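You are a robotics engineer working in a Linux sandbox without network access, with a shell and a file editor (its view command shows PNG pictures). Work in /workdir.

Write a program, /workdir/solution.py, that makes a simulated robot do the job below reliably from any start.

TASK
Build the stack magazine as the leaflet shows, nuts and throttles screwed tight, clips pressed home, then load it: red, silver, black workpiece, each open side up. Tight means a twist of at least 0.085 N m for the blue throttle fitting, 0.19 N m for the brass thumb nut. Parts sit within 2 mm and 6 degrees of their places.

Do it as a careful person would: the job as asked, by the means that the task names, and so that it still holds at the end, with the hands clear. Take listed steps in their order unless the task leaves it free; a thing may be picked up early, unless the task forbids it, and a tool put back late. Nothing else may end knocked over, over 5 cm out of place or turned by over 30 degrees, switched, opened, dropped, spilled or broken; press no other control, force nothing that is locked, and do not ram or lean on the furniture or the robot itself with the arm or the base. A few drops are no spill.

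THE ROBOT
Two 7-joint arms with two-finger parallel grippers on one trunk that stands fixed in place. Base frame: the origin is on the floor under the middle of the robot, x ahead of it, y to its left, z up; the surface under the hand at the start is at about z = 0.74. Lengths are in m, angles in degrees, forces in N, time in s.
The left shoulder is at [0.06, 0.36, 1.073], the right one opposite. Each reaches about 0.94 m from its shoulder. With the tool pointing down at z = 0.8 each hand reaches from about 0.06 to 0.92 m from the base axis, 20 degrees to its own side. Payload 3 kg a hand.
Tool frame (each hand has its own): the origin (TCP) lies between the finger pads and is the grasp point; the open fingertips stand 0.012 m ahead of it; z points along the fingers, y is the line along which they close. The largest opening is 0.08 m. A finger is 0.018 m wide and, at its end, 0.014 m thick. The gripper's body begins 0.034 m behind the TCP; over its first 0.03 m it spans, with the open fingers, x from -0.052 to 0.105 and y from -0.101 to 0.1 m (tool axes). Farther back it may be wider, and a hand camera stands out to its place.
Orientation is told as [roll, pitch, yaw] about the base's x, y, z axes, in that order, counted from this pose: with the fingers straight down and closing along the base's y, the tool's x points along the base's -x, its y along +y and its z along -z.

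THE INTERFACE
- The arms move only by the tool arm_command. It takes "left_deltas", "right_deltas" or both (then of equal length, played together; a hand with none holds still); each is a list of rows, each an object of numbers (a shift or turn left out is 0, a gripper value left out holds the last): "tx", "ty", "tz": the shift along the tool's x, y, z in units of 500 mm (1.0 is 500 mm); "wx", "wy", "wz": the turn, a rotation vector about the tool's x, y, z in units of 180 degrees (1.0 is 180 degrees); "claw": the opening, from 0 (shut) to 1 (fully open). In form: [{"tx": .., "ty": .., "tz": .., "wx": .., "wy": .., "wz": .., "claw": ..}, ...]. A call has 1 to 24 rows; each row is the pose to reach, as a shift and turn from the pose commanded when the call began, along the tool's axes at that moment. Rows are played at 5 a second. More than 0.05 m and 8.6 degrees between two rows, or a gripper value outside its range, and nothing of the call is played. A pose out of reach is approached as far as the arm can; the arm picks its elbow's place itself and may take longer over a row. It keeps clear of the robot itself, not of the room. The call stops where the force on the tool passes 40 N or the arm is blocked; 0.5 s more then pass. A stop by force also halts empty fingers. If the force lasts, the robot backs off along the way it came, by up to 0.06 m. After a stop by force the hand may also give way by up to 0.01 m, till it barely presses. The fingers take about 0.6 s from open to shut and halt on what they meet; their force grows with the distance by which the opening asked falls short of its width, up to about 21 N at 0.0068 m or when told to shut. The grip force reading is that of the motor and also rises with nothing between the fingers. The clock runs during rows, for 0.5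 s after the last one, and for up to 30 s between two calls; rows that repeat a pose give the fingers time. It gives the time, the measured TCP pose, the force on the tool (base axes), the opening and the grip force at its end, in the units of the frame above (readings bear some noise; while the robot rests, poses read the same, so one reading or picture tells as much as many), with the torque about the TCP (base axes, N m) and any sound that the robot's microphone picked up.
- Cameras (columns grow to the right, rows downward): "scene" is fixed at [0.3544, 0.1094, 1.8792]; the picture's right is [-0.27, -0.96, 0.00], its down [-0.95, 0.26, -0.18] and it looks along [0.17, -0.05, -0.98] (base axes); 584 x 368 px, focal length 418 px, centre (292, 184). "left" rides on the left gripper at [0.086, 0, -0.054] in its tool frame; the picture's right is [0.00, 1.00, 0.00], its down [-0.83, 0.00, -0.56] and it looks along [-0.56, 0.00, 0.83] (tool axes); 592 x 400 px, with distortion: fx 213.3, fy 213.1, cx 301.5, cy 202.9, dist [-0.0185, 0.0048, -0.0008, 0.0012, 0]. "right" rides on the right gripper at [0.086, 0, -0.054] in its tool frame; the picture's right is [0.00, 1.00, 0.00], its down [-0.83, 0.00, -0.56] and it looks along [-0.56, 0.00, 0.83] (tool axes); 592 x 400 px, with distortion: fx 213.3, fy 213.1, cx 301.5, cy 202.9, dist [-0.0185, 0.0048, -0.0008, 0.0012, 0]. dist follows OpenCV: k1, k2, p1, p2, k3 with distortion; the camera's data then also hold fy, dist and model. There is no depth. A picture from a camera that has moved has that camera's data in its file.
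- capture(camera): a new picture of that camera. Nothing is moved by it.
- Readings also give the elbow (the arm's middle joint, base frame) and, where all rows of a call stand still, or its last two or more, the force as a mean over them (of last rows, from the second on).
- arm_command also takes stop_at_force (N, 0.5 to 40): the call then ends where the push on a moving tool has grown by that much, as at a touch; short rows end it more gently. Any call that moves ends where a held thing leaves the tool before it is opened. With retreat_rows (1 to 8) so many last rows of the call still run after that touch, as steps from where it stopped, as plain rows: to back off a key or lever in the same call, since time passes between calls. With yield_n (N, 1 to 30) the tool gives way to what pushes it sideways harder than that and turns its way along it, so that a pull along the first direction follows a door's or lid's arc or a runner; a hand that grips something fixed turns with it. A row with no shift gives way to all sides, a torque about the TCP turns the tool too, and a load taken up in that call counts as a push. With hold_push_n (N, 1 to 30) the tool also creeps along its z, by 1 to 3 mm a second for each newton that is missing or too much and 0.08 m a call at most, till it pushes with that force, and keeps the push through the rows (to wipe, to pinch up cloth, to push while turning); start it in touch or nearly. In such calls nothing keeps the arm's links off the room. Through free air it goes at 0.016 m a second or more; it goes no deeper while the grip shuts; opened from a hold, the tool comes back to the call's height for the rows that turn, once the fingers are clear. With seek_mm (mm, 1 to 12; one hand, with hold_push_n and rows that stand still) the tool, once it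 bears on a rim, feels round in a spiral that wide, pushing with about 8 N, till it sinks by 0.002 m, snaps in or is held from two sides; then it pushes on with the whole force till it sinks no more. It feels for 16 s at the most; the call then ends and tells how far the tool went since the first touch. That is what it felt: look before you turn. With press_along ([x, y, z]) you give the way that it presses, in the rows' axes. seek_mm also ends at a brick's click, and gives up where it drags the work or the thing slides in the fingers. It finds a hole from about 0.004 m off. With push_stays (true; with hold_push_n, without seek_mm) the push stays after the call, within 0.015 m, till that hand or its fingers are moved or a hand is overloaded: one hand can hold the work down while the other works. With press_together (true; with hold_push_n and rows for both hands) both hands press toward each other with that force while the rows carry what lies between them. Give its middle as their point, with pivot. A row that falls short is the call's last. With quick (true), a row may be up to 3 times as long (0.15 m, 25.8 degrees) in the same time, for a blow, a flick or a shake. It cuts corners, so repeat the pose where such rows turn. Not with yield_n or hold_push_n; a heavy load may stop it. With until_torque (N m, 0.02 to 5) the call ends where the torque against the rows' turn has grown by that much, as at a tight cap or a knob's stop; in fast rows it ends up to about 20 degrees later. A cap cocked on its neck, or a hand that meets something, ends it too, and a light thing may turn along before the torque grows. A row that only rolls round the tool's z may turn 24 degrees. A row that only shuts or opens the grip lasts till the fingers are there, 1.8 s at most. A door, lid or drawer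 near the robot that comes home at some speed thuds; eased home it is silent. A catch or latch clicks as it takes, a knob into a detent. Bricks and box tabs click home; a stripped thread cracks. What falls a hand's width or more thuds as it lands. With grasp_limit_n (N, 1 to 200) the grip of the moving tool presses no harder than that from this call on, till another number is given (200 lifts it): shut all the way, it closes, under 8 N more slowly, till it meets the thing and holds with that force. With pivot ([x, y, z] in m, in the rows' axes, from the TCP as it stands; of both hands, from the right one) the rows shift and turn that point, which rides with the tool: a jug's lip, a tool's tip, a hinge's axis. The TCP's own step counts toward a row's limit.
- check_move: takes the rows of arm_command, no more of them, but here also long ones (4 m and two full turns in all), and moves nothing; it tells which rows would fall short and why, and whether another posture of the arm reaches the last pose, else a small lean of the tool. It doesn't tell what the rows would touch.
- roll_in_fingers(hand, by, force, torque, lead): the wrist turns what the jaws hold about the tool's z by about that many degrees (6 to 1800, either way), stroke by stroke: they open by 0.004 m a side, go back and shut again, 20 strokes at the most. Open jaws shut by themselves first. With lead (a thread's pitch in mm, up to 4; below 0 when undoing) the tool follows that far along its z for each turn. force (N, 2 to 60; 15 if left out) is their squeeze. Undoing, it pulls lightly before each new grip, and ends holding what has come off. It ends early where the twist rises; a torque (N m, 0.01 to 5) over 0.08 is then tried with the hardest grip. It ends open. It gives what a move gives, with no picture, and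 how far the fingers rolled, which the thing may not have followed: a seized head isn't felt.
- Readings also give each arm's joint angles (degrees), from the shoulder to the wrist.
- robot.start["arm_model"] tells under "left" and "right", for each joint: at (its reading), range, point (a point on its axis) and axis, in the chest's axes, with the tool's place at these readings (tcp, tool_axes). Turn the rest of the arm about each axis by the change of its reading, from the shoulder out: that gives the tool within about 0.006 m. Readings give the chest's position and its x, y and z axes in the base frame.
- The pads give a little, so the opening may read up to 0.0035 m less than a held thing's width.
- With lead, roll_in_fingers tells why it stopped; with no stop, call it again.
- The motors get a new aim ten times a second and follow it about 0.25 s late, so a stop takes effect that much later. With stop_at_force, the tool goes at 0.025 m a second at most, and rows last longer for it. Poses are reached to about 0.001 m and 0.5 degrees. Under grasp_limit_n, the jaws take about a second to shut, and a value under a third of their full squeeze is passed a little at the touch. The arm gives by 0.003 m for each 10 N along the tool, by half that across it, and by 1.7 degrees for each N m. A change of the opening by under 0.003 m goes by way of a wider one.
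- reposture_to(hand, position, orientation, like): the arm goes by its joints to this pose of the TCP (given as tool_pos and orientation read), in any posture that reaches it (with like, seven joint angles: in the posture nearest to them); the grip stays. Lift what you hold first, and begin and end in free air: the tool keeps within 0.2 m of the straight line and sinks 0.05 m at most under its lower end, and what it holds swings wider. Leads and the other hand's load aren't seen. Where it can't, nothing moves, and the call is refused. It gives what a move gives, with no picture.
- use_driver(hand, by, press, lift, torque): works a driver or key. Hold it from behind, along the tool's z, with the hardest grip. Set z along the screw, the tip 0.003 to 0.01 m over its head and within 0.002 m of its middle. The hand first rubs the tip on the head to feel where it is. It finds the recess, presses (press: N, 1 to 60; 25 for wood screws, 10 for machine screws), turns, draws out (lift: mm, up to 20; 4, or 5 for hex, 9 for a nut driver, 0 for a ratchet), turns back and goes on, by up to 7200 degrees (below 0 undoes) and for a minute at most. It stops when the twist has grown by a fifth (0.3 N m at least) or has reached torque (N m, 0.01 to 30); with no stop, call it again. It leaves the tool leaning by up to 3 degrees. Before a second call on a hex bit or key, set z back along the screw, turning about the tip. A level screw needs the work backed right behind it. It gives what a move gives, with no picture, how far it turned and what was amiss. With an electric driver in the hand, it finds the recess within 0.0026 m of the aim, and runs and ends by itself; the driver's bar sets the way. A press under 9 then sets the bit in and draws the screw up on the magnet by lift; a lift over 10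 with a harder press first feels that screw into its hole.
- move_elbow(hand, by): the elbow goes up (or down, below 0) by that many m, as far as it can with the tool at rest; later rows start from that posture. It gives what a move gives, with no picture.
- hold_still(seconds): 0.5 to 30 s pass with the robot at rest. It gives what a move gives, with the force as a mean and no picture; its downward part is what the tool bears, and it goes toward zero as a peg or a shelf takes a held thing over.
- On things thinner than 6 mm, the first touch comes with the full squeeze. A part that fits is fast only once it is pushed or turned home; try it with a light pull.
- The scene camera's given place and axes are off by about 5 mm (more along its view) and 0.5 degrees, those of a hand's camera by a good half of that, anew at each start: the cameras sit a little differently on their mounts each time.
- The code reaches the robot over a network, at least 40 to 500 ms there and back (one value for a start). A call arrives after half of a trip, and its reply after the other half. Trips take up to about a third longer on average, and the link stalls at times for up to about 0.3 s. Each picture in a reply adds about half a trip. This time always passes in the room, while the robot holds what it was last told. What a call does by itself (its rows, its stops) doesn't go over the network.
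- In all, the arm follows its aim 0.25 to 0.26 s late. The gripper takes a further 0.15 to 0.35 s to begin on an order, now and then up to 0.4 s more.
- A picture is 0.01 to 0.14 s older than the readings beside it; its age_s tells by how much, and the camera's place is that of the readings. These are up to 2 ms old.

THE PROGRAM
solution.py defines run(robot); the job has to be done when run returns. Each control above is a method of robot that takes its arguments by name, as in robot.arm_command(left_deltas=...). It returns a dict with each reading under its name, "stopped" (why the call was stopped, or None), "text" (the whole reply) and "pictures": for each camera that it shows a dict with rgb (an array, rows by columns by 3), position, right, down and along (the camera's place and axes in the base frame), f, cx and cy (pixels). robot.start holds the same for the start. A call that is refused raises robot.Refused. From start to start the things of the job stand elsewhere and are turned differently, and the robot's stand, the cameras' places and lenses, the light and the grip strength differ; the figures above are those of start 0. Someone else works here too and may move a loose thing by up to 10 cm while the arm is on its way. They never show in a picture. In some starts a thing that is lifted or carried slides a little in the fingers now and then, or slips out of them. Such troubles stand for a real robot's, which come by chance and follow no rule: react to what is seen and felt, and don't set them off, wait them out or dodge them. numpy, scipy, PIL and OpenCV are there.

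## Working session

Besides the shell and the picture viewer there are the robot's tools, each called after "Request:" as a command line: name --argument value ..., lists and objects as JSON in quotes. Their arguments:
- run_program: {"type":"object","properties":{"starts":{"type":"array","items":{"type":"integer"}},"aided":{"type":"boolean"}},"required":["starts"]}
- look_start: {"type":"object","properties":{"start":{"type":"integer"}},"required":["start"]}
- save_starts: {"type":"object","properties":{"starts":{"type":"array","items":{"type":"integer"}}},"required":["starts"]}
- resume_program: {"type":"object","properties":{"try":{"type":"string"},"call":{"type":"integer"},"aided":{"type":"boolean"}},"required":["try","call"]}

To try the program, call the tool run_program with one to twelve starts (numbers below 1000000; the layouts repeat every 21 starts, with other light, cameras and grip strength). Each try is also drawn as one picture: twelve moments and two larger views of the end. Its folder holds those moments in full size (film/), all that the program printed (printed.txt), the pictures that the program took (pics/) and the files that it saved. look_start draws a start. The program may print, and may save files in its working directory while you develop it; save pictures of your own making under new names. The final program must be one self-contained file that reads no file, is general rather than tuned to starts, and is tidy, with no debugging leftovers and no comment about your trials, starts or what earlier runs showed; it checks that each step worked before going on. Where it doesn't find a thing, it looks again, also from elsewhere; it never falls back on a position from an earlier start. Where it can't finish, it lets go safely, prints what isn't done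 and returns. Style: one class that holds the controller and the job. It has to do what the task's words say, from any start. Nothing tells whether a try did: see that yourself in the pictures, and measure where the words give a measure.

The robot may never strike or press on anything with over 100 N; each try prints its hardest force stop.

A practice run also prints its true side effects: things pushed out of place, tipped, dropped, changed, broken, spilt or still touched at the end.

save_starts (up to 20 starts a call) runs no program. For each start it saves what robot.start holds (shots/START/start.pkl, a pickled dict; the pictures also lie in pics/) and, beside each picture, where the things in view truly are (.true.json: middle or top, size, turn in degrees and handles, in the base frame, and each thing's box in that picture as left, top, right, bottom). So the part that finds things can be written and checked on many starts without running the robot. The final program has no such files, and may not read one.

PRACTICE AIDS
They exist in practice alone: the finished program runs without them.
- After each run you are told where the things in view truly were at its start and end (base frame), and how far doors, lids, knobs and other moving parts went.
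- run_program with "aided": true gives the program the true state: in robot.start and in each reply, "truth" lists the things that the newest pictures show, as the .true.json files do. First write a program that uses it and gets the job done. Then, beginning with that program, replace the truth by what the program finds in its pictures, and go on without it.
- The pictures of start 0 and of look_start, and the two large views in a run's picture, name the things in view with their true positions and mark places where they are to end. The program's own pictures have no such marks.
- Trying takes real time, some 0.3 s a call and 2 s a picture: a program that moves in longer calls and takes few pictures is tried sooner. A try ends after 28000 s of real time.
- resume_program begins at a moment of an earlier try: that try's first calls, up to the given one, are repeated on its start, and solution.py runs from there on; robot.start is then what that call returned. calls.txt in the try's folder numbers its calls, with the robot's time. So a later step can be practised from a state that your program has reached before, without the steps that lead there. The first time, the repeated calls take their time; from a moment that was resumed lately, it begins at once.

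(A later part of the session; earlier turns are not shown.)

```bash
cd /workdir/dev; cat src/c_plan.py
```

```text
# ---------------------------------------------------------------- room to move

CELL = 0.002
CORNER = np.array([0.0, -1.0])
SPOTS = grid(np.arange(700) * CELL + CORNER[0], np.arange(1000) * CELL + CORNER[1])
MARGINS = (0.002, 0.006, 0.014)
CARD_SLOPE, CARD_HEIGHT = np.tan(np.radians(60)), 0.26


def disc(radius):
    return cv2.getStructuringElement(cv2.MORPH_ELLIPSE, (2 * int(round(radius)) + 1,) * 2)


def cells(points):
    index = np.rint((points[..., :2] - CORNER) / CELL).astype(int)
    return np.clip(index[..., 1], 0, SPOTS.shape[0] - 1), np.clip(index[..., 0], 0, SPOTS.shape[1] - 1)


def with_parts(heights, parts):
    """A copy of a map of heights over the table with these parts added."""
    heights = heights.copy()
    for part in parts:
        low, high = (cells(corner) for corner in bounds(part.shape, part.frame))
        patch = slice(low[0], high[0] + 1), slice(low[1], high[1] + 1)
        heights[patch] = np.maximum(heights[patch], top_view(part.shape, part.frame, SPOTS[patch])[1] - TABLE)
    return heights


def map_furniture(views, parts, plate):
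    """Heights of all that is on the table but is no part, and where the table is bare or holds only parts."""
    spots, green = SPOTS[::2, ::2], COLOURS.index("table")
    bare = cv2.morphologyEx(np.uint8(colour_map(views, at_height(spots, TABLE))[..., green] > 0.2), cv2.MORPH_OPEN, disc(1))
    _, index, stats, _ = cv2.connectedComponentsWithStats(bare)
    main = np.uint8(index == 1 + stats[1:, cv2.CC_STAT_AREA].argmax())
    top = cv2.fillConvexPoly(np.zeros_like(main), cv2.convexHull(cv2.findNonZero(main)), 1)
    near_parts = cv2.dilate(np.uint8(with_parts(np.zeros(SPOTS.shape[:2]), parts)[::2, ::2] > 0), disc(7))
    taken = (cv2.erode(top, disc(3)) > 0) & (bare == 0) & (near_parts == 0)
    heights, rising = np.zeros(taken.shape, np.float32), taken.copy()
    for level in np.arange(0.012, CARD_HEIGHT, 0.012):
        heights[rising] = level
        if rising.any():
            column = at_height(spots[rising], TABLE + level)
            column = np.resize(column, (len(column) // 1000 + 1, 1000, 3))
            rising[rising] = colour_map(views, column)[..., green].ravel()[:np.sum(rising)] < 0.1
    _, index, stats, middles = cv2.connectedComponentsWithStats(np.uint8(taken))
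    large = [i for i in range(1, len(stats)) if stats[i, cv2.CC_STAT_AREA] * (2 * CELL) ** 2 > 0.03]
    if large:
        card = index == min(large, key=lambda i: abs(middles[i, 1] * 2 * CELL + CORNER[1] - plate.frame[1, 3]))
        foot = np.array([spots[row, card[row].argmax()] for row in np.flatnonzero(card.any(1))])
        foot = foot[foot[:, 0] <= np.percentile(foot[:, 0], 60)]
        slant, start = np.polyfit(foot[:, 1], foot[:, 0], 1)
        behind = spots[..., 0] - slant * spots[..., 1] - start + 0.007
        card = cv2.fillConvexPoly(np.zeros_like(main), cv2.convexHull(cv2.findNonZero(np.uint8(card))), 1) > 0
        heights[card] = np.clip(behind * CARD_SLOPE, 0.004, CARD_HEIGHT)[card]
    free = cv2.erode(top, disc(3)) & np.uint8(heights == 0)
    return [cv2.resize(m, SPOTS.shape[1::-1], interpolation=cv2.INTER_NEAREST) for m in (heights, free)]


def padded(heights):
    """The heights in the base frame, grown all round by each of the margins."""
    heights = np.float32(heights)
    return [TABLE + np.maximum(cv2.dilate(np.where(heights > 0, heights + np.float32(m), 0), disc(m / CELL)), 0.001)
            for m in MARGINS]


def skin(shape, step):
    """Points on the faces of the boxes round a shape's solids."""
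    points = []
    for s in shape:
        ticks = [np.linspace(a, b, int((b - a) / step) + 2) for a, b in zip(s.low, s.high)]
        block = np.stack(np.meshgrid(*ticks), -1).reshape(-1, 3)
        points.append(block[np.any((block == s.low) | (block == s.high), 1)])
    return np.concatenate(points)


BODY = np.r_[skin([box(-18, 18, -101, 101, -34, -34), box(-52, -28, -17, 17, -44, -44), box(70, 89, -13, 13, -43, -43)], 0.009),
             skin([box(-24, 24, -102, 102, -100, -50), box(-52, 106, -17, 17, -100, -62), box(-50, 50, -85, 85, -150, -100),
                   box(-55, 55, -55, 55, -270, -150)], 0.024)]


def finger_points(gap):
    return skin([box(-half, half, side * (gap * 500 + inner), side * (gap * 500 + outer), z0, z1) for side in (-1, 1)
                 for inner, outer, half, z0, z1 in ((0, 14, 9, -12, 12), (2, 21, 10, -34, -12))], 0.007)


@cache
def hand_points(gap):
    return np.r_[finger_points(gap), BODY]


def headroom(points, heights):
    """How high the lowest of these points is over a map of heights."""
    return (points[..., 2] - heights[cells(points)]).min(-1)


def laid_on(shape, frame, heights):
    """The frame, lowered and tilted until the shape rests on these heights over the table."""
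    points = apply(frame, skin(shape, 0.004))
    middle = points.mean(0)
    levers = np.c_[np.ones(len(points)), (points - middle)[:, :2]]
    lack = TABLE + heights[cells(points)] - points[:, 2]
    rise, along_x, along_y = linprog([1, 0, 0], -levers, -lack, bounds=[(None, None), (-0.5, 0.5), (-0.5, 0.5)]).x
    if lack.max() - rise < 0.002:
        return raised(frame, lack.max())
    return twist(np.r_[middle + UP * rise, along_y, -along_x, 0]) @ shift(*-middle) @ frame


def side_of(hand):
    return 1 if hand == "left" else -1


def other_hand(hand):
    return HANDS[hand == "left"]


def nearer_hand(point):
    return HANDS[int(point[1] < 0)]


def shoulder(hand):
    return np.array([0.06, 0.36 * side_of(hand), 1.073])


def stretch(hand, tool):
    """The distance from the shoulder to the wrist; the arm is straight at 0.719 m."""
    offset = tool[:3, 3] - 0.207 * tool[:3, 2] - shoulder(hand)
    along = offset @ tool[:3, 2]
    return np.hypot(along, norm(offset - along * tool[:3, 2]) - 0.088)


def lean_of(tool):
    """The rotation vector that takes straight down to where the fingers point."""
    axis = np.cross(-UP, tool[:3, 2])
    return axis / (norm(axis) + 1e-12) * np.arctan2(norm(axis), -tool[2, 2])


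def middle_yaw(hand, point):
    """The yaw at which the last joint is in the middle of its range when the tool is at this point."""
    offset = point - shoulder(hand)
    return np.degrees(np.arctan2(offset[1], offset[0])) - 45 * side_of(hand)


def wrist_turn(hand, tool):
    """How far the last joint is from the middle of its range, which is 164 degrees either way."""
    return wrap(heading(inv(twist(np.r_[0, 0, 0, lean_of(tool)])) @ tool @ DOWN) - middle_yaw(hand, tool[:3, 3]))


def tool_at(point, lean, yaw):
    return twist(np.r_[point, lean]) @ turn("z", yaw) @ DOWN


def raised(frame, height):
    return shift(z=height) @ frame


def pose_cost(hand, tool, points, maps):
    """What speaks against this pose of the hand: inf if it is out of reach or would touch something."""
    reach = stretch(hand, tool)
    if not 0.3 < reach < 0.714 or tool[1, 3] * side_of(hand) < -0.25:
        return np.inf
    wrist, placed = abs(wrist_turn(hand, tool)), apply(tool, points)
    spots = cells(placed)
    tight = [np.any(placed[:, 2] < heights[spots]) for heights in maps]
    if tight[0] or wrist > 154:
        return np.inf
    return (3 * tight[1] + tight[2] + (max(reach - 0.66, 0) / 0.03) ** 2 + (max(reach - 0.704, 0) / 0.004) ** 2
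            + (max(wrist - 90, 0) / 45) ** 3 + wrist / 400 + (np.degrees(norm(lean_of(tool))) / 15) ** 1.5)


def detours(ends):
    """The corners of several ways between two states of the hand: straight, bowed to a side, or drawn back."""
    along = (ends[1] - ends[0])[:2]
    across = np.array([-along[1], along[0]]) / (norm(along) + 1e-9)
    for bow, back in [(bow, 0) for bow in (0, 0.05, -0.05, 0.1, -0.1)] + [(0, back) for back in (0.06, 0.12, 0.2)]:
        corners = ends[0] + np.outer((0, 0, 1, 1) if back else (0, 0.3, 0.7, 1), ends[1] - ends[0])
        lowest, highest = np.minimum(ends[:, :2].min(0), (0.6, -0.25)), np.maximum(ends[:, :2].max(0), (0.7, 0.25))
        highest[0] = max(highest[0] - back, lowest[0])
        corners[1:3, :2] = np.clip(corners[1:3, :2] + bow * across, lowest, highest)
        yield corners


def route(hand, start, goal, points, heights, stride):
    """Poses from start to goal, on the shortest and lowest way that lets these points (tool frame) pass over the heights."""
    ends = np.array([np.r_[end[:3, 3], lean_of(end), middle_yaw(hand, end[:3, 3]) + wrist_turn(hand, end)]
                     for end in (start, goal)])
    scale, ways = np.array([1, 1, 0, 0.2, 0.2, 0.2, 0.002]), []
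    for corners in detours(ends):
        trail = np.concatenate([np.linspace(a, b, 2 + int(norm((b - a) * scale) / 0.01)) for a, b in zip(corners, corners[1:])])
        tools = [tool_at(s[:3], s[3:6], s[6]) for s in trail]
        floor = np.array([tool[2, 3] + 0.004 - headroom(apply(tool, points), heights) for tool in tools])
        floor[[0, -1]] = np.maximum(floor[[0, -1]], ends[:, 2])
        along = np.r_[0, np.cumsum(norm(np.diff(trail, axis=0) * scale, axis=1))]
        trail[:, 2] = np.max(floor - 0.03 / stride * np.maximum(np.abs(along - along[:, None]) - 0.015, 0), 1)
        trail = np.array([ends[0], *trail, ends[1]])
        effort = norm(np.diff(trail[:, :3], axis=0) * [1, 1, 2], axis=1) @ (trail[1:, 2] - TABLE)
        ways.append((effort + 5 * max(max(stretch(hand, tool) for tool in tools) - 0.71, 0), trail))
    trail = min(ways, key=lambda way: way[0])[1]
    pace = np.array([stride, stride, 0.8 * stride, 0.1, 0.1, 0.1, 7.0])
    clock = np.r_[0, np.cumsum(norm(np.diff(trail, axis=0) / pace, axis=1) + 1e-6)]
    ticks = np.unique(np.r_[0.5, clock[1], np.arange(1.5, clock[-1] - 1.2), clock[-2], clock[-1] - np.array([1.2, 0.5, 0.15])].round(2))
    states = np.stack([np.interp(ticks[ticks > 0], clock, column) for column in trail.T], 1)
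    return [tool_at(s[:3], s[3:6], s[6]) for s in states] + [goal]


# ---------------------------------------------------------------- the parts and the leaflet

def kind(period, count, grips, entry=0.0, clips=False, thread=0.0, torque=0.0, turn_at=0.0, relay=8):
    """Symmetry in degrees (0: round), how many there are, the grips, and how the part goes into its place.

    A grip is (x, height of the fingertips, yaw of the jaws, width, cost) in the part's frame, in mm and degrees.
    The part goes `entry` mm deep into its place, the last `thread` mm of that by being screwed, with the TCP
    `turn_at` mm over its seat.
    `relay` is the cost of setting it down on the way, which is high for parts that topple easily.
    """
    return Record(period=period, count=count, grips=grips, entry=entry * MM, clips=clips, thread=thread * MM,
                  torque=torque, turn_at=turn_at * MM, relay=relay)


def new_part(name, frame, carrier=None):
    return Record(name=name, shape=SHAPES[name], frame=frame, carrier=carrier, lost=False, confirmed=False, misses=[])


def both_ways(x, tip, yaw, width, cost):
    return [(x, tip, yaw, width, cost), (x, tip, yaw + 180, width, cost)]


LOOSE_GRIP = 10
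KINDS = {
    "plate": kind(360, 1, []),
    "holder": kind(360, 1, []),
    "bridge": kind(180, 1, [(0, 9.5, yaw, 58, 0) for yaw in range(0, 180, 15)], 20),
    "rail": kind(180, 2, [(x, tip, 0, 16, x ** 2 / 300 + cost) for x in (0, 25, -25, 45, -45, 66, -66)
                          for tip, cost in ((11, 0), (18, LOOSE_GRIP))], 47),
    "cylinder": kind(360, 1, both_ways(3, 3, 0, 18, 0) + [spec for x, tip in product((-44, 44), (6, 15.5))
                                                           for spec in both_ways(x, tip, 0, 22, LOOSE_GRIP + tip / 2)], 10, clips=True),
    "pusher": kind(360, 1, both_ways(-17, 7, 0, 41, 0) + both_ways(11.2, 14.5, 90, 73.7, 7)
                   + both_ways(30, 7, 0, 41, LOOSE_GRIP) + both_ways(0, 15.5, 0, 41, 2 * LOOSE_GRIP), 27),
    "tube": kind(0, 1, [(0, 45, 0, 49.6, 0)], 11.5),
    "red workpiece": kind(0, 1, [(0, 14, 0, 39.6, 0)], 11),
    "stop": kind(180, 1, [(0, 8, 90, 18, 1), (0, 8, 0, 55.5, 0)], 27),
    "silver workpiece": kind(0, 1, [(0, 14, 0, 39.6, 0)], 11),
    "black workpiece": kind(0, 1, [(0, 14, 0, 39.6, 0)], 11),
    "nut": kind(0, 2, [(0, 14.5, 0, 24.2, 0)], 11.5, thread=5.9, torque=0.22, turn_at=26.7),
    "throttle": kind(0, 2, [(0, 16, 0, 16, 0)], 6.3, thread=2.3, torque=0.115, turn_at=23.5, relay=30),
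    "sensor": kind(360, 1, both_ways(0, 8, 0, 25.2, 0) + both_ways(-1.6, 8, 90, 18.7, LOOSE_GRIP), 6.5, clips=True),
    "pin": kind(0, 1, [(0, 19.5, 0, 13.6, 0)], 17.2, relay=40),
    "reed": kind(180, 2, [(0, 9, 0, 23.2, 0)], 12.3, clips=True),
}
REVERSIBLE = ("rail", "tube")
LEAD = 0.8
PITCHES = (0, 10, -10, 20, -20, 30, -30, 40, 50)
QUARTER_TURNS = ((0, -34), (0, -26), (0, -15), (180, 56), (180, 65))


def upright(frame):
    return frame[2, 2] > 0.71


def slack_of(frame):
    return STANDING if frame[2, 2] > 0.9999 else PROPPED


def turned_about(shape, frame):
    """The frame after half a turn about the upright through the shape's middle."""
    middle = shift(*apply(frame, np.mean(bounds(shape), 0)))
    return middle @ turn("z", 180) @ inv(middle) @ frame


@cache
def lookalikes(name):
    """Rolls of a part about its x after which only its marks tell the difference."""
    centre = shift(z=SHAPES[name][0].high[2] / 2)
    return [centre @ turn("x", roll) @ inv(centre) for roll in (90, 180, 270) if name in MARKS]


@cache
def spins(name):
    """The turns about its own axis that leave a part as it is."""
    return [turn("z", yaw) for yaw in range(0, 360, KINDS[name].period or 15)]


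@cache
def rests(name):
    """The ways in which a part can stand or lie at the origin, upright first."""
    turns = [turn("y", 90), turn("x", 90), turn("y", -90), turn("x", -90)][:{0: 1, 180: 2, 360: 4}[KINDS[name].period]]
    turns += [turn("x", 180)] * (name not in REVERSIBLE)
    return [np.eye(4)] + [resting(SHAPES[name], rotation) for rotation in turns if KINDS[name].grips]


def rest_of(name, frame):
    """Which of its rests is the nearest to how a part lies at this frame."""
    return int(np.argmax([max(rest[2, :3] @ (frame @ spin)[2, :3] for spin in spins(name)) for rest in rests(name)]))


def resting(shape, rotation):
    low, high = bounds(shape, rotation)
    return shift(*-(low + high)[:2] / 2, -low[2]) @ rotation


def size(name, rest):
    """A part's length, width and height in mm."""
    low, high = bounds(SHAPES[name], rest)
    return (high - low) / MM


def grip(rest, spec, pitch):
    """A way to hold a part that rests so, with the fingers leaning by this pitch."""
    x, tip, yaw, width, cost = spec
    gap, leaning = round(min(width + 11, 80)) * MM, turn("y", pitch) @ DOWN
    lowest = apply(leaning, hand_points(gap)[:-len(BODY)])[:, 2].min()
    tool = shift(x * MM, 0, tip * MM - lowest) @ turn("z", yaw) @ leaning
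    return Record(pose=inv(rest) @ tool, width=width * MM, gap=gap, cost=cost)


def toppled_specs(name, rest):
    """Where the jaws can take a part that lies in this rest: across it either way, and off its middle if it is long."""
    length, width, height = size(name, rest)
    tip = max(min(height / 2 - 5, 40), height - 25, 1.5)
    places = {spec[0] + rest[0, 3] / MM for spec in KINDS[name].grips} if length > 90 else {0}
    specs = [spec for x in places for spec in both_ways(x, tip, 0, width, LOOSE_GRIP + x ** 2 / 300)]
    return [spec for spec in specs + both_ways(0, tip, 90, length, LOOSE_GRIP + 3) if spec[3] < 72]


@cache
def grips(name, index):
    """The grips on a part that is in its rest of this index."""
    rest = rests(name)[index]
    return [grip(rest, spec, pitch) for spec, pitch in product(toppled_specs(name, rest) if index else KINDS[name].grips, PITCHES)]


@cache
def quarter_turn(name, index):
    """How a toppled part is let go after a quarter turn toward upright, and the grips that can give it that turn."""
    for axis in (2, 0, 1):
        rising = rests(name)[index][:3, axis]
        rest = resting(SHAPES[name], turn("z", 180 - np.degrees(np.arctan2(rising[1], rising[0]))) @ rests(name)[index])
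        length, width, height = size(name, rest)
        if abs(rising[2]) < 0.5 and width < 70:
            break
    on_end = not KINDS[name].period and abs(rest[2, 2]) > 0.5
    x = 0 if length > 90 else -4 if on_end else max(1.5, length / 4 - 6) - length / 2
    turning = [grip(rest, (x, max(height / 2 - 10, 1.5), yaw, width, 0), pitch) for yaw, pitch in QUARTER_TURNS]
    turning = [way for way in turning if spares_body(SHAPES[name], way)]
    turned = resting(SHAPES[name], pose(rotation=np.rint((turn("y", 90) @ rest)[:3, :3])))
    lowest = max((apply(turned @ way.pose, hand_points(way.gap))[:, 2].min() for way in turning[:1]), default=1)
    return raised(turned, max(0.0025 - lowest, 0)), turning


def spares_body(shape, way):
    """Whether a part that is held in this way keeps clear of the hand's body."""
    low, high = bounds(shape)
    points = apply(way.pose, BODY)
    return not np.any(np.all((points > low - 0.002) & (points < high + 0.002), 1))


def holds(name, frame, ways, maps):
    """Those of the ways (hand, grip) that work on a part at this frame, each at its best turn, the cheapest first."""
    found, turns = [], spins(name)
    for hand, grip in ways:
        tools = [frame @ spin @ grip.pose for spin in turns]
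        costs = [pose_cost(hand, tool, hand_points(grip.gap), maps) for tool in tools]
        best = np.argmin(costs)
        if costs[best] < np.inf:
            found.append(Record(cost=costs[best] + grip.cost, hand=hand, grip=grip, spin=turns[best]))
    return sorted(found, key=lambda hold: hold.cost)


def picks_at(name, frame, maps):
    """The ways to take up a part that lies at this frame."""
    return holds(name, frame, product(HANDS, grips(name, rest_of(name, frame))), maps)


def strokes(part):
    """Ways for shut fingertips to draw a part over the table: hooked behind a side, or lengthwise, pushing on its top.

    Each tells the fingertips' trail, the push (N) that they keep up on it, and the frames that the part passes.
    """
    flat = shift(*part.frame[:2, 3], TABLE) @ turn("z", np.degrees(np.arctan2(part.frame[1, 0], part.frame[0, 0])))
    low, high = bounds(part.shape, inv(flat) @ part.frame)
    half, middle = min(-low[0], high[0]), (low[1] + high[1]) / 2

    def stroke(point, motions, push):
        return Record(trail=np.array([apply(flat @ motion, np.array(point)) for motion in motions]), push=push,
                      frames=[flat @ motion @ inv(flat) @ part.frame for motion in motions[7::4]])

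    for x, sign in product((-0.75 * half, 0, 0.75 * half), (-1, 1)):
        lever = np.copysign(np.hypot(x, half), x) if x else 10.0
        swings = np.degrees(-sign * np.linspace(-0.009, min(0.05, 0.6 * abs(lever)), 16) / lever)
        yield stroke((x, middle + sign * (high[1] - middle + 0.006), high[2] - 0.008),
                     [shift(x - lever) @ turn("z", swing) @ shift(lever - x) for swing in swings], 0)
        if x * sign >= 0:
            yield stroke((x, middle, high[2] + 0.003), [shift(sign * way) for way in np.linspace(0, 0.075, 16)], 3.5)


@cache
def fingertip_poses():
    """Poses of the hand with shut fingers whose lowest edge is at the origin."""
    tools = [turn("z", yaw) @ turn("y", pitch) @ DOWN for yaw, pitch in product(range(0, 360, 15), PITCHES)]
    fingers = [apply(tool, finger_points(0)) for tool in tools]
    return [shift(*-tips[tips[:, 2] < tips[:, 2].min() + 1e-4].mean(0)) @ tool for tool, tips in zip(tools, fingers)]


def fingertip_way(*stations):
    """The hand and the one of those poses that suit all stations best; a station is a point and the maps that hold there."""
    ways = []
    for hand, tips in product(HANDS, fingertip_poses()):
        cost = 0
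        for point, maps in stations:
            cost += cost < np.inf and pose_cost(hand, shift(*point) @ tips, hand_points(0), maps) / len(stations)
        ways.append(Record(hand=hand, pose=tips, cost=cost))
    return cheapest(way for way in ways if way.cost < np.inf)


def best_of_each_hand(found):
    return [hold for hand in HANDS for hold in [h for h in found if h.hand == hand][:3]]


def cheapest(plans):
    return min(filter(None, plans), key=lambda plan: plan.cost, default=None)


def new_plan(cost, part, hold, spot=None, stroke=None):
    """What to do with a part next: hold it for its place, set it down at a spot, or draw it by a stroke."""
    return Record(cost=cost, part=part, hold=hold, spot=spot, stroke=stroke)


def direct_plan(part, picks, places):
    """The cheapest way to take a part up in a grip that will also do at its place."""
    return cheapest(new_plan(pick.cost + place.cost, part, pick)
                    for pick, place in product(picks, places) if pick.hand == place.hand and pick.grip is place.grip)


def step(name, x, y, z, base=None, fall=0.0):
    """A step of the leaflet: which part goes where on the plate (mm), on which other part, and how far it falls."""
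    return Record(name=name, seat=shift(x * MM, y * MM, z * MM), base=base, fall=fall * MM)


def assembly(steps):
    return SHAPES["plate"] + [s for done in steps for s in moved(SHAPES[done.name], done.seat)]


LEAFLET = [
    step("rail", 80, -29.5, 14), step("rail", 80, 29.5, 14),
    step("stop", 165, 0, 14), step("pusher", 10, 0, 14),
    step("cylinder", -110, 0, 20.4),
    step("throttle", -154, 0, 36.1, "cylinder"), step("throttle", -66, 0, 36.1, "cylinder"),
    step("pin", -28, 0, 17.6, "cylinder"),
    step("sensor", 165, 0, 38.3, "stop"), step("reed", -130, 0, 28.1, "cylinder"), step("reed", -90, 0, 28.1, "cylinder"),
    step("bridge", 80, 0, 41),
    step("nut", 42, -29.5, 49), step("nut", 118, 29.5, 49),
    step("tube", 80, 0, 49.8, "bridge"),
    step("red workpiece", 80, 0, 14, "tube", 95), step("silver workpiece", 80, 0, 39, "tube", 70),
    step("black workpiece", 80, 0, 64, "tube", 45),
]
STUD = (0.042, -0.0295, 0)
WORK_AREA = ((0.24, 1.02), (-0.6, 0.64))
TABLE_MIDDLE = shift(0.63, 0.02, TABLE)
STANDING = (8, 8, 0, 0, 0, 12)
PROPPED = (8, 8, 6, 12, 12, 12)
SLIDES = [np.eye(4), shift(z=0.004), shift(z=0.009), shift(0.005), shift(-0.005)]
NUDGES = [np.eye(4), shift(0.007), shift(-0.007), shift(y=0.007), shift(y=-0.007), turn("z", 3), turn("z", -3)]
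LEVELS = (0, 0.014, 0.028, 0.044)
LIKELY, SURE = 1.1, 1.6
CRAMPED, AWKWARD = 8, 45
ATTEMPTS = 6
```

```bash
cd /workdir/dev; sed -n 1,420p src/d_job.py
```

```text
class Assembler:
    """Drives both arms through the leaflet's steps and keeps track of where every loose part is."""

    def __init__(self, robot):
        self.robot = robot
        self.readings = dict(robot.start)
        self.mounts = {hand: MOUNT.copy() for hand in HANDS}
        self.tones = {}
        self.parts, self.done = [], []
        self.furniture = np.zeros(SPOTS.shape[:2], np.float32)
        self.plate = self.free = self.load = None
        self.clips_home = 0

    # ------------------------------------------------------------ arms

    def call(self, control, **arguments):
        """Works one of the robot's controls; counts the clips that snap in or pop out, and notices a lost load."""
        reply = getattr(self.robot, control)(**arguments)
        self.readings.update(reply)
        sounds = str(reply.get("heard", ""))
        self.clips_home += sounds.count("snap") - sounds.count("pop")
        if self.load and self.gap(self.load.hand) < max(self.load.width - 0.006, 0.001):
            self.note_slip()
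        return reply

    def note_slip(self):
        """The fingers have closed further: the held part hangs by a thin piece at its top, or it has fallen."""
        part, tool = self.load, self.tool(self.load.hand)
        part.frame = tool @ part.held
        if self.gap(part.hand) > 0.0015:
            part.frame = raised(part.frame, tool[2, 3] - 0.008 - bounds(part.shape, part.frame)[1][2])
            part.held, part.width = inv(tool) @ part.frame, self.gap(part.hand) + 0.001
        else:
            part.lost, self.load = True, None
        raise RuntimeError(f"the {part.name} slipped in the fingers")

    def tool(self, hand):
        rotation = Rotation.from_euler("xyz", self.readings[f"{hand}_orientation"], degrees=True).as_matrix()
        return pose(self.readings[f"{hand}_tool_pos"], rotation) @ DOWN

    def gap(self, hand):
        return self.readings[f"{hand}_finger_gap"]

    def play(self, paths, gap=None, **options):
        """Sends each hand along its poses, counted from where it is measured to be; False if the call was stopped."""
        origins = {hand: self.tool(hand) for hand in paths}
        for first in range(0, len(next(iter(paths.values()))), 24):
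            rows = {}
            for hand, path in paths.items():
                goals = path[first:first + 24]
                steps = [untwist(inv(origins[hand]) @ goal) / np.repeat([0.5, np.pi], 3) for goal in goals]
                rows[f"{hand}_deltas"] = [dict(zip(("tx", "ty", "tz", "wx", "wy", "wz"), map(float, s))) for s in steps]
                if gap is not None:
                    rows[f"{hand}_deltas"][0]["claw"] = float(np.clip(gap / 0.08, 0, 1))
                origins[hand] = goals[-1]
            stopped = self.call("arm_command", **rows, **options)["stopped"]
            if stopped or any(norm((self.tool(hand) - origins[hand])[:3, 3]) > 0.015 for hand in paths):
                return False
        return True

    def line(self, hand, goal, stride):
        start = self.tool(hand)
        way, spin = (goal - start)[:3, 3], untwist(inv(start) @ goal)[3:]
        count = int(max(norm(way) / stride, np.degrees(norm(spin)) / 6)) + 1
        return [shift(*way * k / count) @ start @ twist(np.r_[0, 0, 0, spin * k / count]) for k in range(1, count + 1)]

    def move(self, hand, goal, stride=0.015, **options):
        return self.play({hand: self.line(hand, goal, stride)}, **options)

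    def lift(self, hand, height, stride=0.015, **options):
        return self.move(hand, raised(self.tool(hand), height), stride, **options)

    def set_gap(self, hand, gap):
        self.play({hand: [self.tool(hand)]}, gap)

    def press(self, hand, force, trail=np.zeros((3, 3)), **options):
        """Lets the hand creep straight down until it pushes with this force, and keep that up through a trail of shifts."""
        tool = self.tool(hand)
        self.play({hand: [shift(*way) @ tool for way in trail]}, hold_push_n=force, press_along=(-tool[2, :3]).tolist(), **options)

    def heights(self, *without):
        return with_parts(self.furniture, [p for p in self.parts if not any(p is other for other in without)])

    def follow_route(self, hand, goal, gap=None):
        """An empty hand goes high over the table; one that carries a part goes lower and more slowly."""
        points, floor, stride = hand_points(round(max(self.gap(hand), gap or 0), 3)), 0.08, 0.04
        if self.load and self.load.hand == hand:
            points, floor, stride = np.r_[points, apply(self.load.held, skin(self.load.shape, 0.008))], 0.025, 0.025
        heights = np.maximum(padded(self.heights(self.load))[-1], TABLE + floor)
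        return self.play({hand: route(hand, self.tool(hand), goal, points, heights, stride)}, gap)

    def travel(self, hand, goal, gap=None):
        """Takes the hand to a pose, over and round whatever is in the way; an arm that is wound up is unwound first."""
        for attempt in range(3):
            if attempt or abs(self.readings[f"{hand}_joint angles"][2]) > 75:
                aloft = tool_at((0.62, 0.3 * side_of(hand), 1.05), (0, 0, 0), 0)
                self.lift(hand, 0.04)
                self.follow_route(hand, aloft)
                self.call("reposture_to", hand=hand, position=aloft[:3, 3].tolist(), orientation=[0, 0, 0],
                          like=[0, 10, 0, 115, 0, 55, 0])
            if self.follow_route(hand, goal, gap):
                return
        raise RuntimeError(f"the {hand} arm was held up on its way")

    def park(self, hand):
        rest = tool_at((0.58, 0.56 * side_of(hand), 1.05), (0, 0, 0), 0)
        if norm((self.tool(hand) - rest)[:3, 3]) > 0.03:
            self.travel(hand, rest)

    def approach(self, hand, goal):
        """Clears the other arm away and takes this one's open hand to the goal."""
        self.park(other_hand(hand))
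        self.travel(hand, goal, None if self.load else 0.08)

    # ------------------------------------------------------------ eyes

    def look(self, hand):
        picture = self.robot.capture(camera=hand)["pictures"][hand]
        axes = np.array([picture["right"], picture["down"], picture["along"]]).T
        told = pose(picture["position"], Rotation.from_matrix(axes).as_matrix()) @ inv(MOUNT)
        apart = untwist(inv(told) @ self.tool(hand))
        image = cv2.GaussianBlur(np.float32(picture["rgb"]), (0, 0), 0.6)
        view = Record(hand=hand, tool=told @ twist(apart / 2 * (norm(apart[:3]) < 0.0015)), mount=self.mounts[hand],
                      gap=self.gap(hand), image=image, level=float(np.median(image)), fx=picture["f"],
                      fy=picture.get("fy", picture["f"]), cx=picture["cx"], cy=picture["cy"],
                      dist=picture.get("dist", np.zeros(5)))
        if hand in self.tones:
            label_colours(view, self.tones[hand])
        return view

    def look_from(self, hand, point, yaw):
        """A view with the fingers straight down at this point, or as near to it as the arm reaches."""
        goal = tool_at(point, (0, 0, 0), yaw)
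        while stretch(hand, goal) > 0.69:
            goal = shift(-0.01) @ goal
        self.approach(hand, goal)
        return self.look(hand)

    def look_down(self, hand, point):
        """A view with the camera itself at this point and the fingers straight down."""
        tools = [shift(*point) @ turn("z", yaw) @ DOWN @ shift(*-MOUNT[:3, 3]) for yaw in range(0, 360, 15)]
        maps = padded(self.heights())
        self.approach(hand, min(tools, key=lambda tool: (pose_cost(hand, tool, hand_points(0.08), maps), stretch(hand, tool))))
        return self.look(hand)

    def look_round(self, point):
        """Three views of the table round a point."""
        hand = self.load.hand if self.load else nearer_hand(point)
        x, y = max(point[0], 0.42), np.clip(point[1], -0.45, 0.45)
        return [self.look_from(hand, (x + ahead, y + aside, TABLE + 0.17), 0)
                for ahead, aside in ((-0.03, 0.09), (0.07, 0), (-0.03, -0.09))]

    def scan(self):
        """Views of the whole table, from both hands at once."""
        views = []
        for x, y in ((0.38, 0.42), (0.38, 0.17), (0.58, 0.17), (0.76, 0.17), (0.76, 0.41), (0.58, 0.42)):
            paths = {hand: self.line(hand, tool_at((x, y * side_of(hand), 1.045), (0, 0, 0), 0), 0.04) for hand in HANDS}
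            rows = max(map(len, paths.values())) + 1
            self.play({hand: path + path[-1:] * (rows - len(path)) for hand, path in paths.items()})
            views += [self.look(hand) for hand in HANDS]
        return views

    def others(self, part):
        return [p for p in self.parts if p is not part and not p.lost and distance(p.frame, part.frame) < 0.35]

    def search(self, part, views, area, stances, count=3, levels=(0,), hints=()):
        """Places that look like the part, the likeliest first: in the area, in these stances and at these levels."""
        others = [p for p in self.parts if p is not part and not p.lost]
        below = np.float32(with_parts(np.zeros_like(self.furniture), [p for p in others if p.carrier is not part]))
        below, nearby = cv2.erode(below, disc(1)), cv2.dilate(below, disc(6))
        cell, guesses = 0.002 if KINDS[part.name].grips else 0.004, [(0.5, hint) for hint in hints]
        for stance, level in product(stances, levels):
            guesses += match_shape(part.shape, raised(stance, level), views, area,
                                   KINDS[part.name].period if upright(stance) else 360, count - bool(level), cell,
                                   lambda spots: nearby[cells(spots)] > level - 0.01)
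        if part.name in ("pusher", "sensor"):
            guesses += [(score, turned_about(part.shape, frame)) for score, frame in guesses]
        taken = [p.frame for p in others if p.name == part.name]
        taken += [self.plate.frame @ step.seat for step in self.done if step.name == part.name]
        found = []
        for score, guess in guesses:
            frame = laid_on(part.shape, guess, below) if len(levels) > 1 else guess
            propped = len(levels) > 1 and (bounds(part.shape, frame)[0][2] > TABLE + 0.001 or np.abs(frame[2, :3]).max() < 0.9999)
            trial = rate(part, frame, nearest_views(views, frame), PROPPED if propped else slack_of(frame), others)
            points = apply(trial.frame, skin(part.shape, 0.01))
            sunk = TABLE + np.median(below[cells(points)]) - points[:, 2].min() > 0.006
            misses = sum(norm((trial.frame - place)[:3, 3]) < 0.008 for place in part.misses)
            trial.score = score - 0.15 * (int(propped) + (not upright(frame)) + 2 * sunk + misses)
            if all(norm((trial.frame - place)[:3, 3]) > 0.012 for place in taken):
                found.append(trial)
        return sorted(found, key=lambda trial: -trial.merit - trial.score)

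    def survey(self):
        """Finds all parts and obstacles, and how each camera sits on its hand."""
        views = self.scan()
        for hand in HANDS:
            self.tones[hand] = table_tone([view for view in views if view.hand == hand])
        for view in views:
            label_colours(view, self.tones[view.hand])
        self.parts = []
        self.plate = self.enlist("plate", views)
        if self.plate.lost:
            raise RuntimeError("the plate is not to be seen")
        self.furniture, self.free = map_furniture(views, self.parts, self.plate)
        x, y = self.plate.frame[:2, 3]
        for hand, (yaw, aside) in product(HANDS, ((75, 0.11), (0, 0.1), (-75, 0.15))):
            views.append(self.look_from(hand, (x - 0.01, y + aside * side_of(hand), 0.88), yaw * side_of(hand)))
        calibrate(self.mounts, self.parts, views, (10, 10, 8, 6, 4, 3, 2.5))
        holder = self.enlist("holder", views)
        self.parts += [new_part("reed", holder.frame @ shift(x, 0, 0.021), holder) for x in (-0.023, 0.023)]
        for name in KINDS:
            for _ in range(KINDS[name].count - sum(part.name == name for part in self.parts)):
                self.enlist(name, views)
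        self.find_lost()
        seen = [part for part in self.parts if not part.lost]
        calibrate(self.mounts, [p for p in seen if p.name in ("plate", "rail", "bridge", "stop")], views, (3, 2.5, 2.5))
        self.furniture, self.free = map_furniture(views, seen, self.plate)

    def enlist(self, name, views):
        """Adds a part of this kind to the known ones, as lost if the views don't show it clearly."""
        part = new_part(name, TABLE_MIDDLE)
        found = self.search(part, views, WORK_AREA, [np.eye(4)], KINDS[name].count + 2)
        part.lost = not found or found[0].merit + found[0].score < LIKELY
        part.frame = found[0].frame if found else part.frame
        self.parts.append(part)
        return part

    def settle(self, part, frame):
        """Takes note of a part's place, and of that of the parts that it carries."""
        for rider in self.parts:
            if rider.carrier is part:
                rider.frame, rider.lost = frame @ inv(part.frame) @ rider.frame, False
        part.frame, part.lost = frame, False

    def locate(self, part):
        """Looks for a part that is not where it was: first round that place, then over the whole table."""
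        views = self.look_round(part.frame[:3, 3])
        if part.carrier:
            carriers = self.search(part.carrier, views, around(part.carrier.frame, 0.15), [np.eye(4)])
            if carriers and carriers[0].merit > LIKELY and distance(carriers[0].frame, part.carrier.frame) > 0.004:
                return self.settle(part.carrier, carriers[0].frame)
        stances, hints = [np.eye(4)], []
        if KINDS[part.name].grips:
            stances = rests(part.name)
            hints = [shift(x, y) @ part.frame for x, y in product((0, -0.009, 0.009), repeat=2) if self.lies_on_plate(part)]
        levels = LEVELS if KINDS[part.name].grips else (0,)
        found = self.search(part, views, around(part.frame, 0.2), stances, 3, levels, hints)
        if not found or found[0].merit + found[0].score < SURE:
            for hand in HANDS:
                self.park(hand)
            found += self.search(part, views + self.scan(), WORK_AREA, stances, 3, levels)
        best = max(found, key=lambda trial: trial.merit + trial.score, default=None)
        if best and best.merit + best.score > LIKELY:
            part.confirmed = distance(part.frame, best.frame) < 0.005
            part.carrier = part.carrier if part.confirmed else None
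            self.settle(part, best.frame)

    def find_lost(self):
        for part in self.parts:
            if part.lost:
                self.locate(part)
        if self.plate.lost:
            raise RuntimeError("the plate is not to be seen")

    def recognise(self, part, view):
        """Takes the part's exact place from a close view; False if the view doesn't show it there."""
        others, frame = self.others(part), part.frame
        kept = rate(part, frame, [view], slack_of(frame), others)
        nearby = self.search(part, [view], around(frame, 0.05), [shift(*-frame[:2, 3], -TABLE) @ frame], 1)
        best = max([kept] + [trial for trial in nearby if trial.merit > kept.merit + 0.1], key=lambda trial: trial.merit)
        if best.support < (0.4 if upright(frame) else 0.25) or best.colour < 0.3:
            part.lost = True
            part.misses.append(frame)
            return False
        trials = [best] + [rate(part, best.frame @ roll, [view], PROPPED, others) for roll in lookalikes(part.name)]
        best = max(trials, key=lambda trial: trial.merit + 0.08 * (trial is trials[0]) + 0.25 * markings(trial, view))
        if part.name == "sensor" and upright(best.frame) and arrow_skew(best, view) > 0:
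            best.frame = best.frame @ turn("z", 180)
        if part.name.endswith("workpiece"):
            best.frame = open_end_found(best, view)
        self.settle(part, best.frame)
        return True

    def check_neighbours(self, part, view):
        """Marks the parts near this one as lost if the view shows that they are gone; True if all are in place."""
        gone = [other for other in self.others(part) if distance(other.frame, part.frame) < 0.2
                and not other.confirmed and vanished(other, view, self.others(other))]
        for other in gone:
            other.lost = True
        return not gone

    def track_plate(self, view):
        """Takes the plate's place from a view, or looks for it if it has been moved; False in that case."""
        trial = rate(self.plate, self.plate.frame, [view], (4, 4, 0, 0, 0, 2), self.others(self.plate))
        if trial.support < 0.5 or distance(trial.frame, self.plate.frame) > 0.002:
            again = [rate(self.plate, trial.frame @ nudge, [view], (4, 4, 0, 0, 0, 2), self.others(self.plate)) for nudge in NUDGES]
            trial = max([trial] + again, key=lambda trial: trial.support)
        if trial.support < 0.3:
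            self.plate.lost = True
            self.find_lost()
            return False
        self.settle(self.plate, trial.frame)
        return True

    # ------------------------------------------------------------ planning

    def target(self, step):
        """Where the step's part is to be let go, in the base frame."""
        return raised(self.plate.frame @ step.seat, step.fall)

    def places(self, step, maps, ways=None):
        """The ways to hold the step's part at its place, by default those with a firm grip."""
        ways = [way for way in grips(step.name, 0) if way.cost < LOOSE_GRIP] if ways is None else ways
        return holds(step.name, self.target(step), product(HANDS, ways), maps)

    def free_spots(self, part, rest, heights, shun):
        """Frames on the bare table where the part could rest, each with a cost for being crowded or out of the way."""
        room = cv2.distanceTransform(np.uint8((heights == 0) & (self.free > 0)), cv2.DIST_L2, 3) * CELL
        footprint, found = skin(part.shape, 0.01), []
        yaws = range(0, (KINDS[part.name].period or 1) if upright(rest) else 360, 30)
        for x, y in product(np.arange(0.34, 0.82, 0.02), np.arange(-0.4, 0.41, 0.02)):
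            place = shift(x, y, TABLE)
            if room[cells(place[:3, 3])] < 0.02 or (shun and distance(place, shun.frame) < 0.18):
                continue
            way = distance(place, part.frame) + distance(place, self.plate.frame)
            far = max(max(norm(place[:2, 3] - shoulder(hand)[:2]) for hand in HANDS) - 0.74, 0)
            for spot in (place @ turn("z", yaw) @ rest for yaw in yaws):
                space = room[cells(apply(spot, footprint))].min()
                if space > 0.012:
                    found.append((spot, 0.04 / min(space, 0.03) + 3 * way + 10 * far))
        found.sort(key=lambda item: item[1])
        return found[:30] + found[30::max(len(found) // 120, 1)]

    def plan_relay(self, part, picks, rest, seconds=(), shun=None):
        """How to set the part down on the table as in `rest`, where one of the second holds can take it up again."""
        heights = self.heights(part)
        maps, plans = padded(heights), []
        for spot, crowding in self.free_spots(part, rest, heights, shun) if picks else ():
            onward = min((second.cost + take.cost for second in seconds
                          for take in holds(part.name, spot, [(second.hand, second.grip)], maps)), default=np.inf)
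            for pick in best_of_each_hand(picks) if onward < np.inf or not seconds else ():
                for put in holds(part.name, spot, [(pick.hand, pick.grip)], maps):
                    cost = pick.cost + put.cost - put.grip.cost + crowding + (onward if seconds else 0)
                    plans.append(new_plan(cost + KINDS[part.name].relay, part, pick, spot))
        return cheapest(plans)

    def plan_aside(self, part, shun):
        """How to move a part as it lies to a free spot, away from another one."""
        rest = rests(part.name)[rest_of(part.name, part.frame)]
        return self.plan_relay(part, picks_at(part.name, part.frame, padded(self.heights(part))), rest, shun=shun)

    def plan_righting(self, part, step, maps):
        """How to give a toppled part a quarter turn, or to move it to where there is room for that."""
        index = rest_of(part.name, part.frame)
        turned, turning = quarter_turn(part.name, index)
        turns = holds(part.name, part.frame, product(HANDS, turning), maps)
        places = self.places(step, maps, turning) if upright(turned) and not (KINDS[part.name].period or step.fall) else []
        seconds = [Record(hand=hand, grip=way, cost=20) for hand, way in product(HANDS, turning)
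                   if apply(turned @ way.pose, hand_points(way.gap))[:, 2].min() > 0.0015]
        return (direct_plan(part, turns, places) or self.plan_relay(part, turns, turned)
                or self.plan_relay(part, picks_at(part.name, part.frame, maps), rests(part.name)[index], seconds))

    def plan(self, part, step, *without):
        """How to take the part up: for its place in one go, or else for a free spot where it can be gripped anew."""
        maps = padded(self.heights(part, *without))
        if rest_of(part.name, part.frame):
            return self.plan_righting(part, step, maps)
        picks, places = picks_at(part.name, part.frame, maps), self.places(step, maps)
        for place in places:
            place.cost *= 2
        direct = direct_plan(part, picks, places)
        if not places or (direct and direct.cost < picks[0].cost + places[0].cost + KINDS[part.name].relay + 2):
            return direct
        return cheapest([direct, self.plan_relay(part, picks, np.eye(4), best_of_each_hand(places))])

    def plan_drawing(self, part, *without):
        """How to draw a part that no grip suits to where one does, or at least toward the middle of the table."""
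        before, after, plans = padded(self.heights(*without)), padded(self.heights(part, *without)), []
        for stroke in strokes(part) if abs(part.frame[2, 0]) < 0.1 else ():
            swept = cells(np.concatenate([apply(frame, skin(part.shape, 0.008)) for frame in stroke.frames]))
            if after[0][swept].max() > TABLE + 0.002 or not self.free[swept].all():
                continue
            way = fingertip_way((stroke.trail[0], before), (stroke.trail[-1], after))
            picks = picks_at(part.name, stroke.frames[-1], after) if way else []
            gain = distance(part.frame, TABLE_MIDDLE) - distance(stroke.frames[-1], TABLE_MIDDLE)
            if picks or (way and gain > 0.01):
                cost = AWKWARD / 2 + way.cost + (picks[0].cost if picks else 2 * AWKWARD) - 100 * gain
                plans.append(new_plan(cost, part, way, stroke=stroke))
        return cheapest(plans)

    def plan_clearing(self, part, step):
        """How to take a loose part out of the way that keeps the hand from this one or from its place."""
        def apart(other):
            return min(distance(other.frame, part.frame), distance(other.frame, self.target(step)) + 0.05)

        near = [other for other in self.loose() if other is not part and not other.carrier and apart(other) < 0.22]
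        plans = []
        for other in sorted(near, key=apart)[:4]:
            after = self.plan(part, step, other) or self.plan_drawing(part, other)
            plan = after and self.plan_aside(other, part)
            if plan:
                plan.cost += after.cost
                plans.append(plan)
        return cheapest(plans)

    def loose(self):
        return [part for part in self.parts if KINDS[part.name].grips and not part.lost]

    def lies_on_plate(self, part):
        points = apply(inv(self.plate.frame) @ part.frame, skin(part.shape, 0.01))
        return np.any(np.all(np.abs(points[:, :2]) < (0.176, 0.044), 1))

    def next_move(self, step):
        """The best way to get on with the step; what has fallen on the plate comes first."""
        plan = cheapest(self.plan(part, step) if part.name == step.name else self.plan_aside(part, self.plate)
                        for part in self.loose() if self.lies_on_plate(part))
        if plan:
            return plan
```

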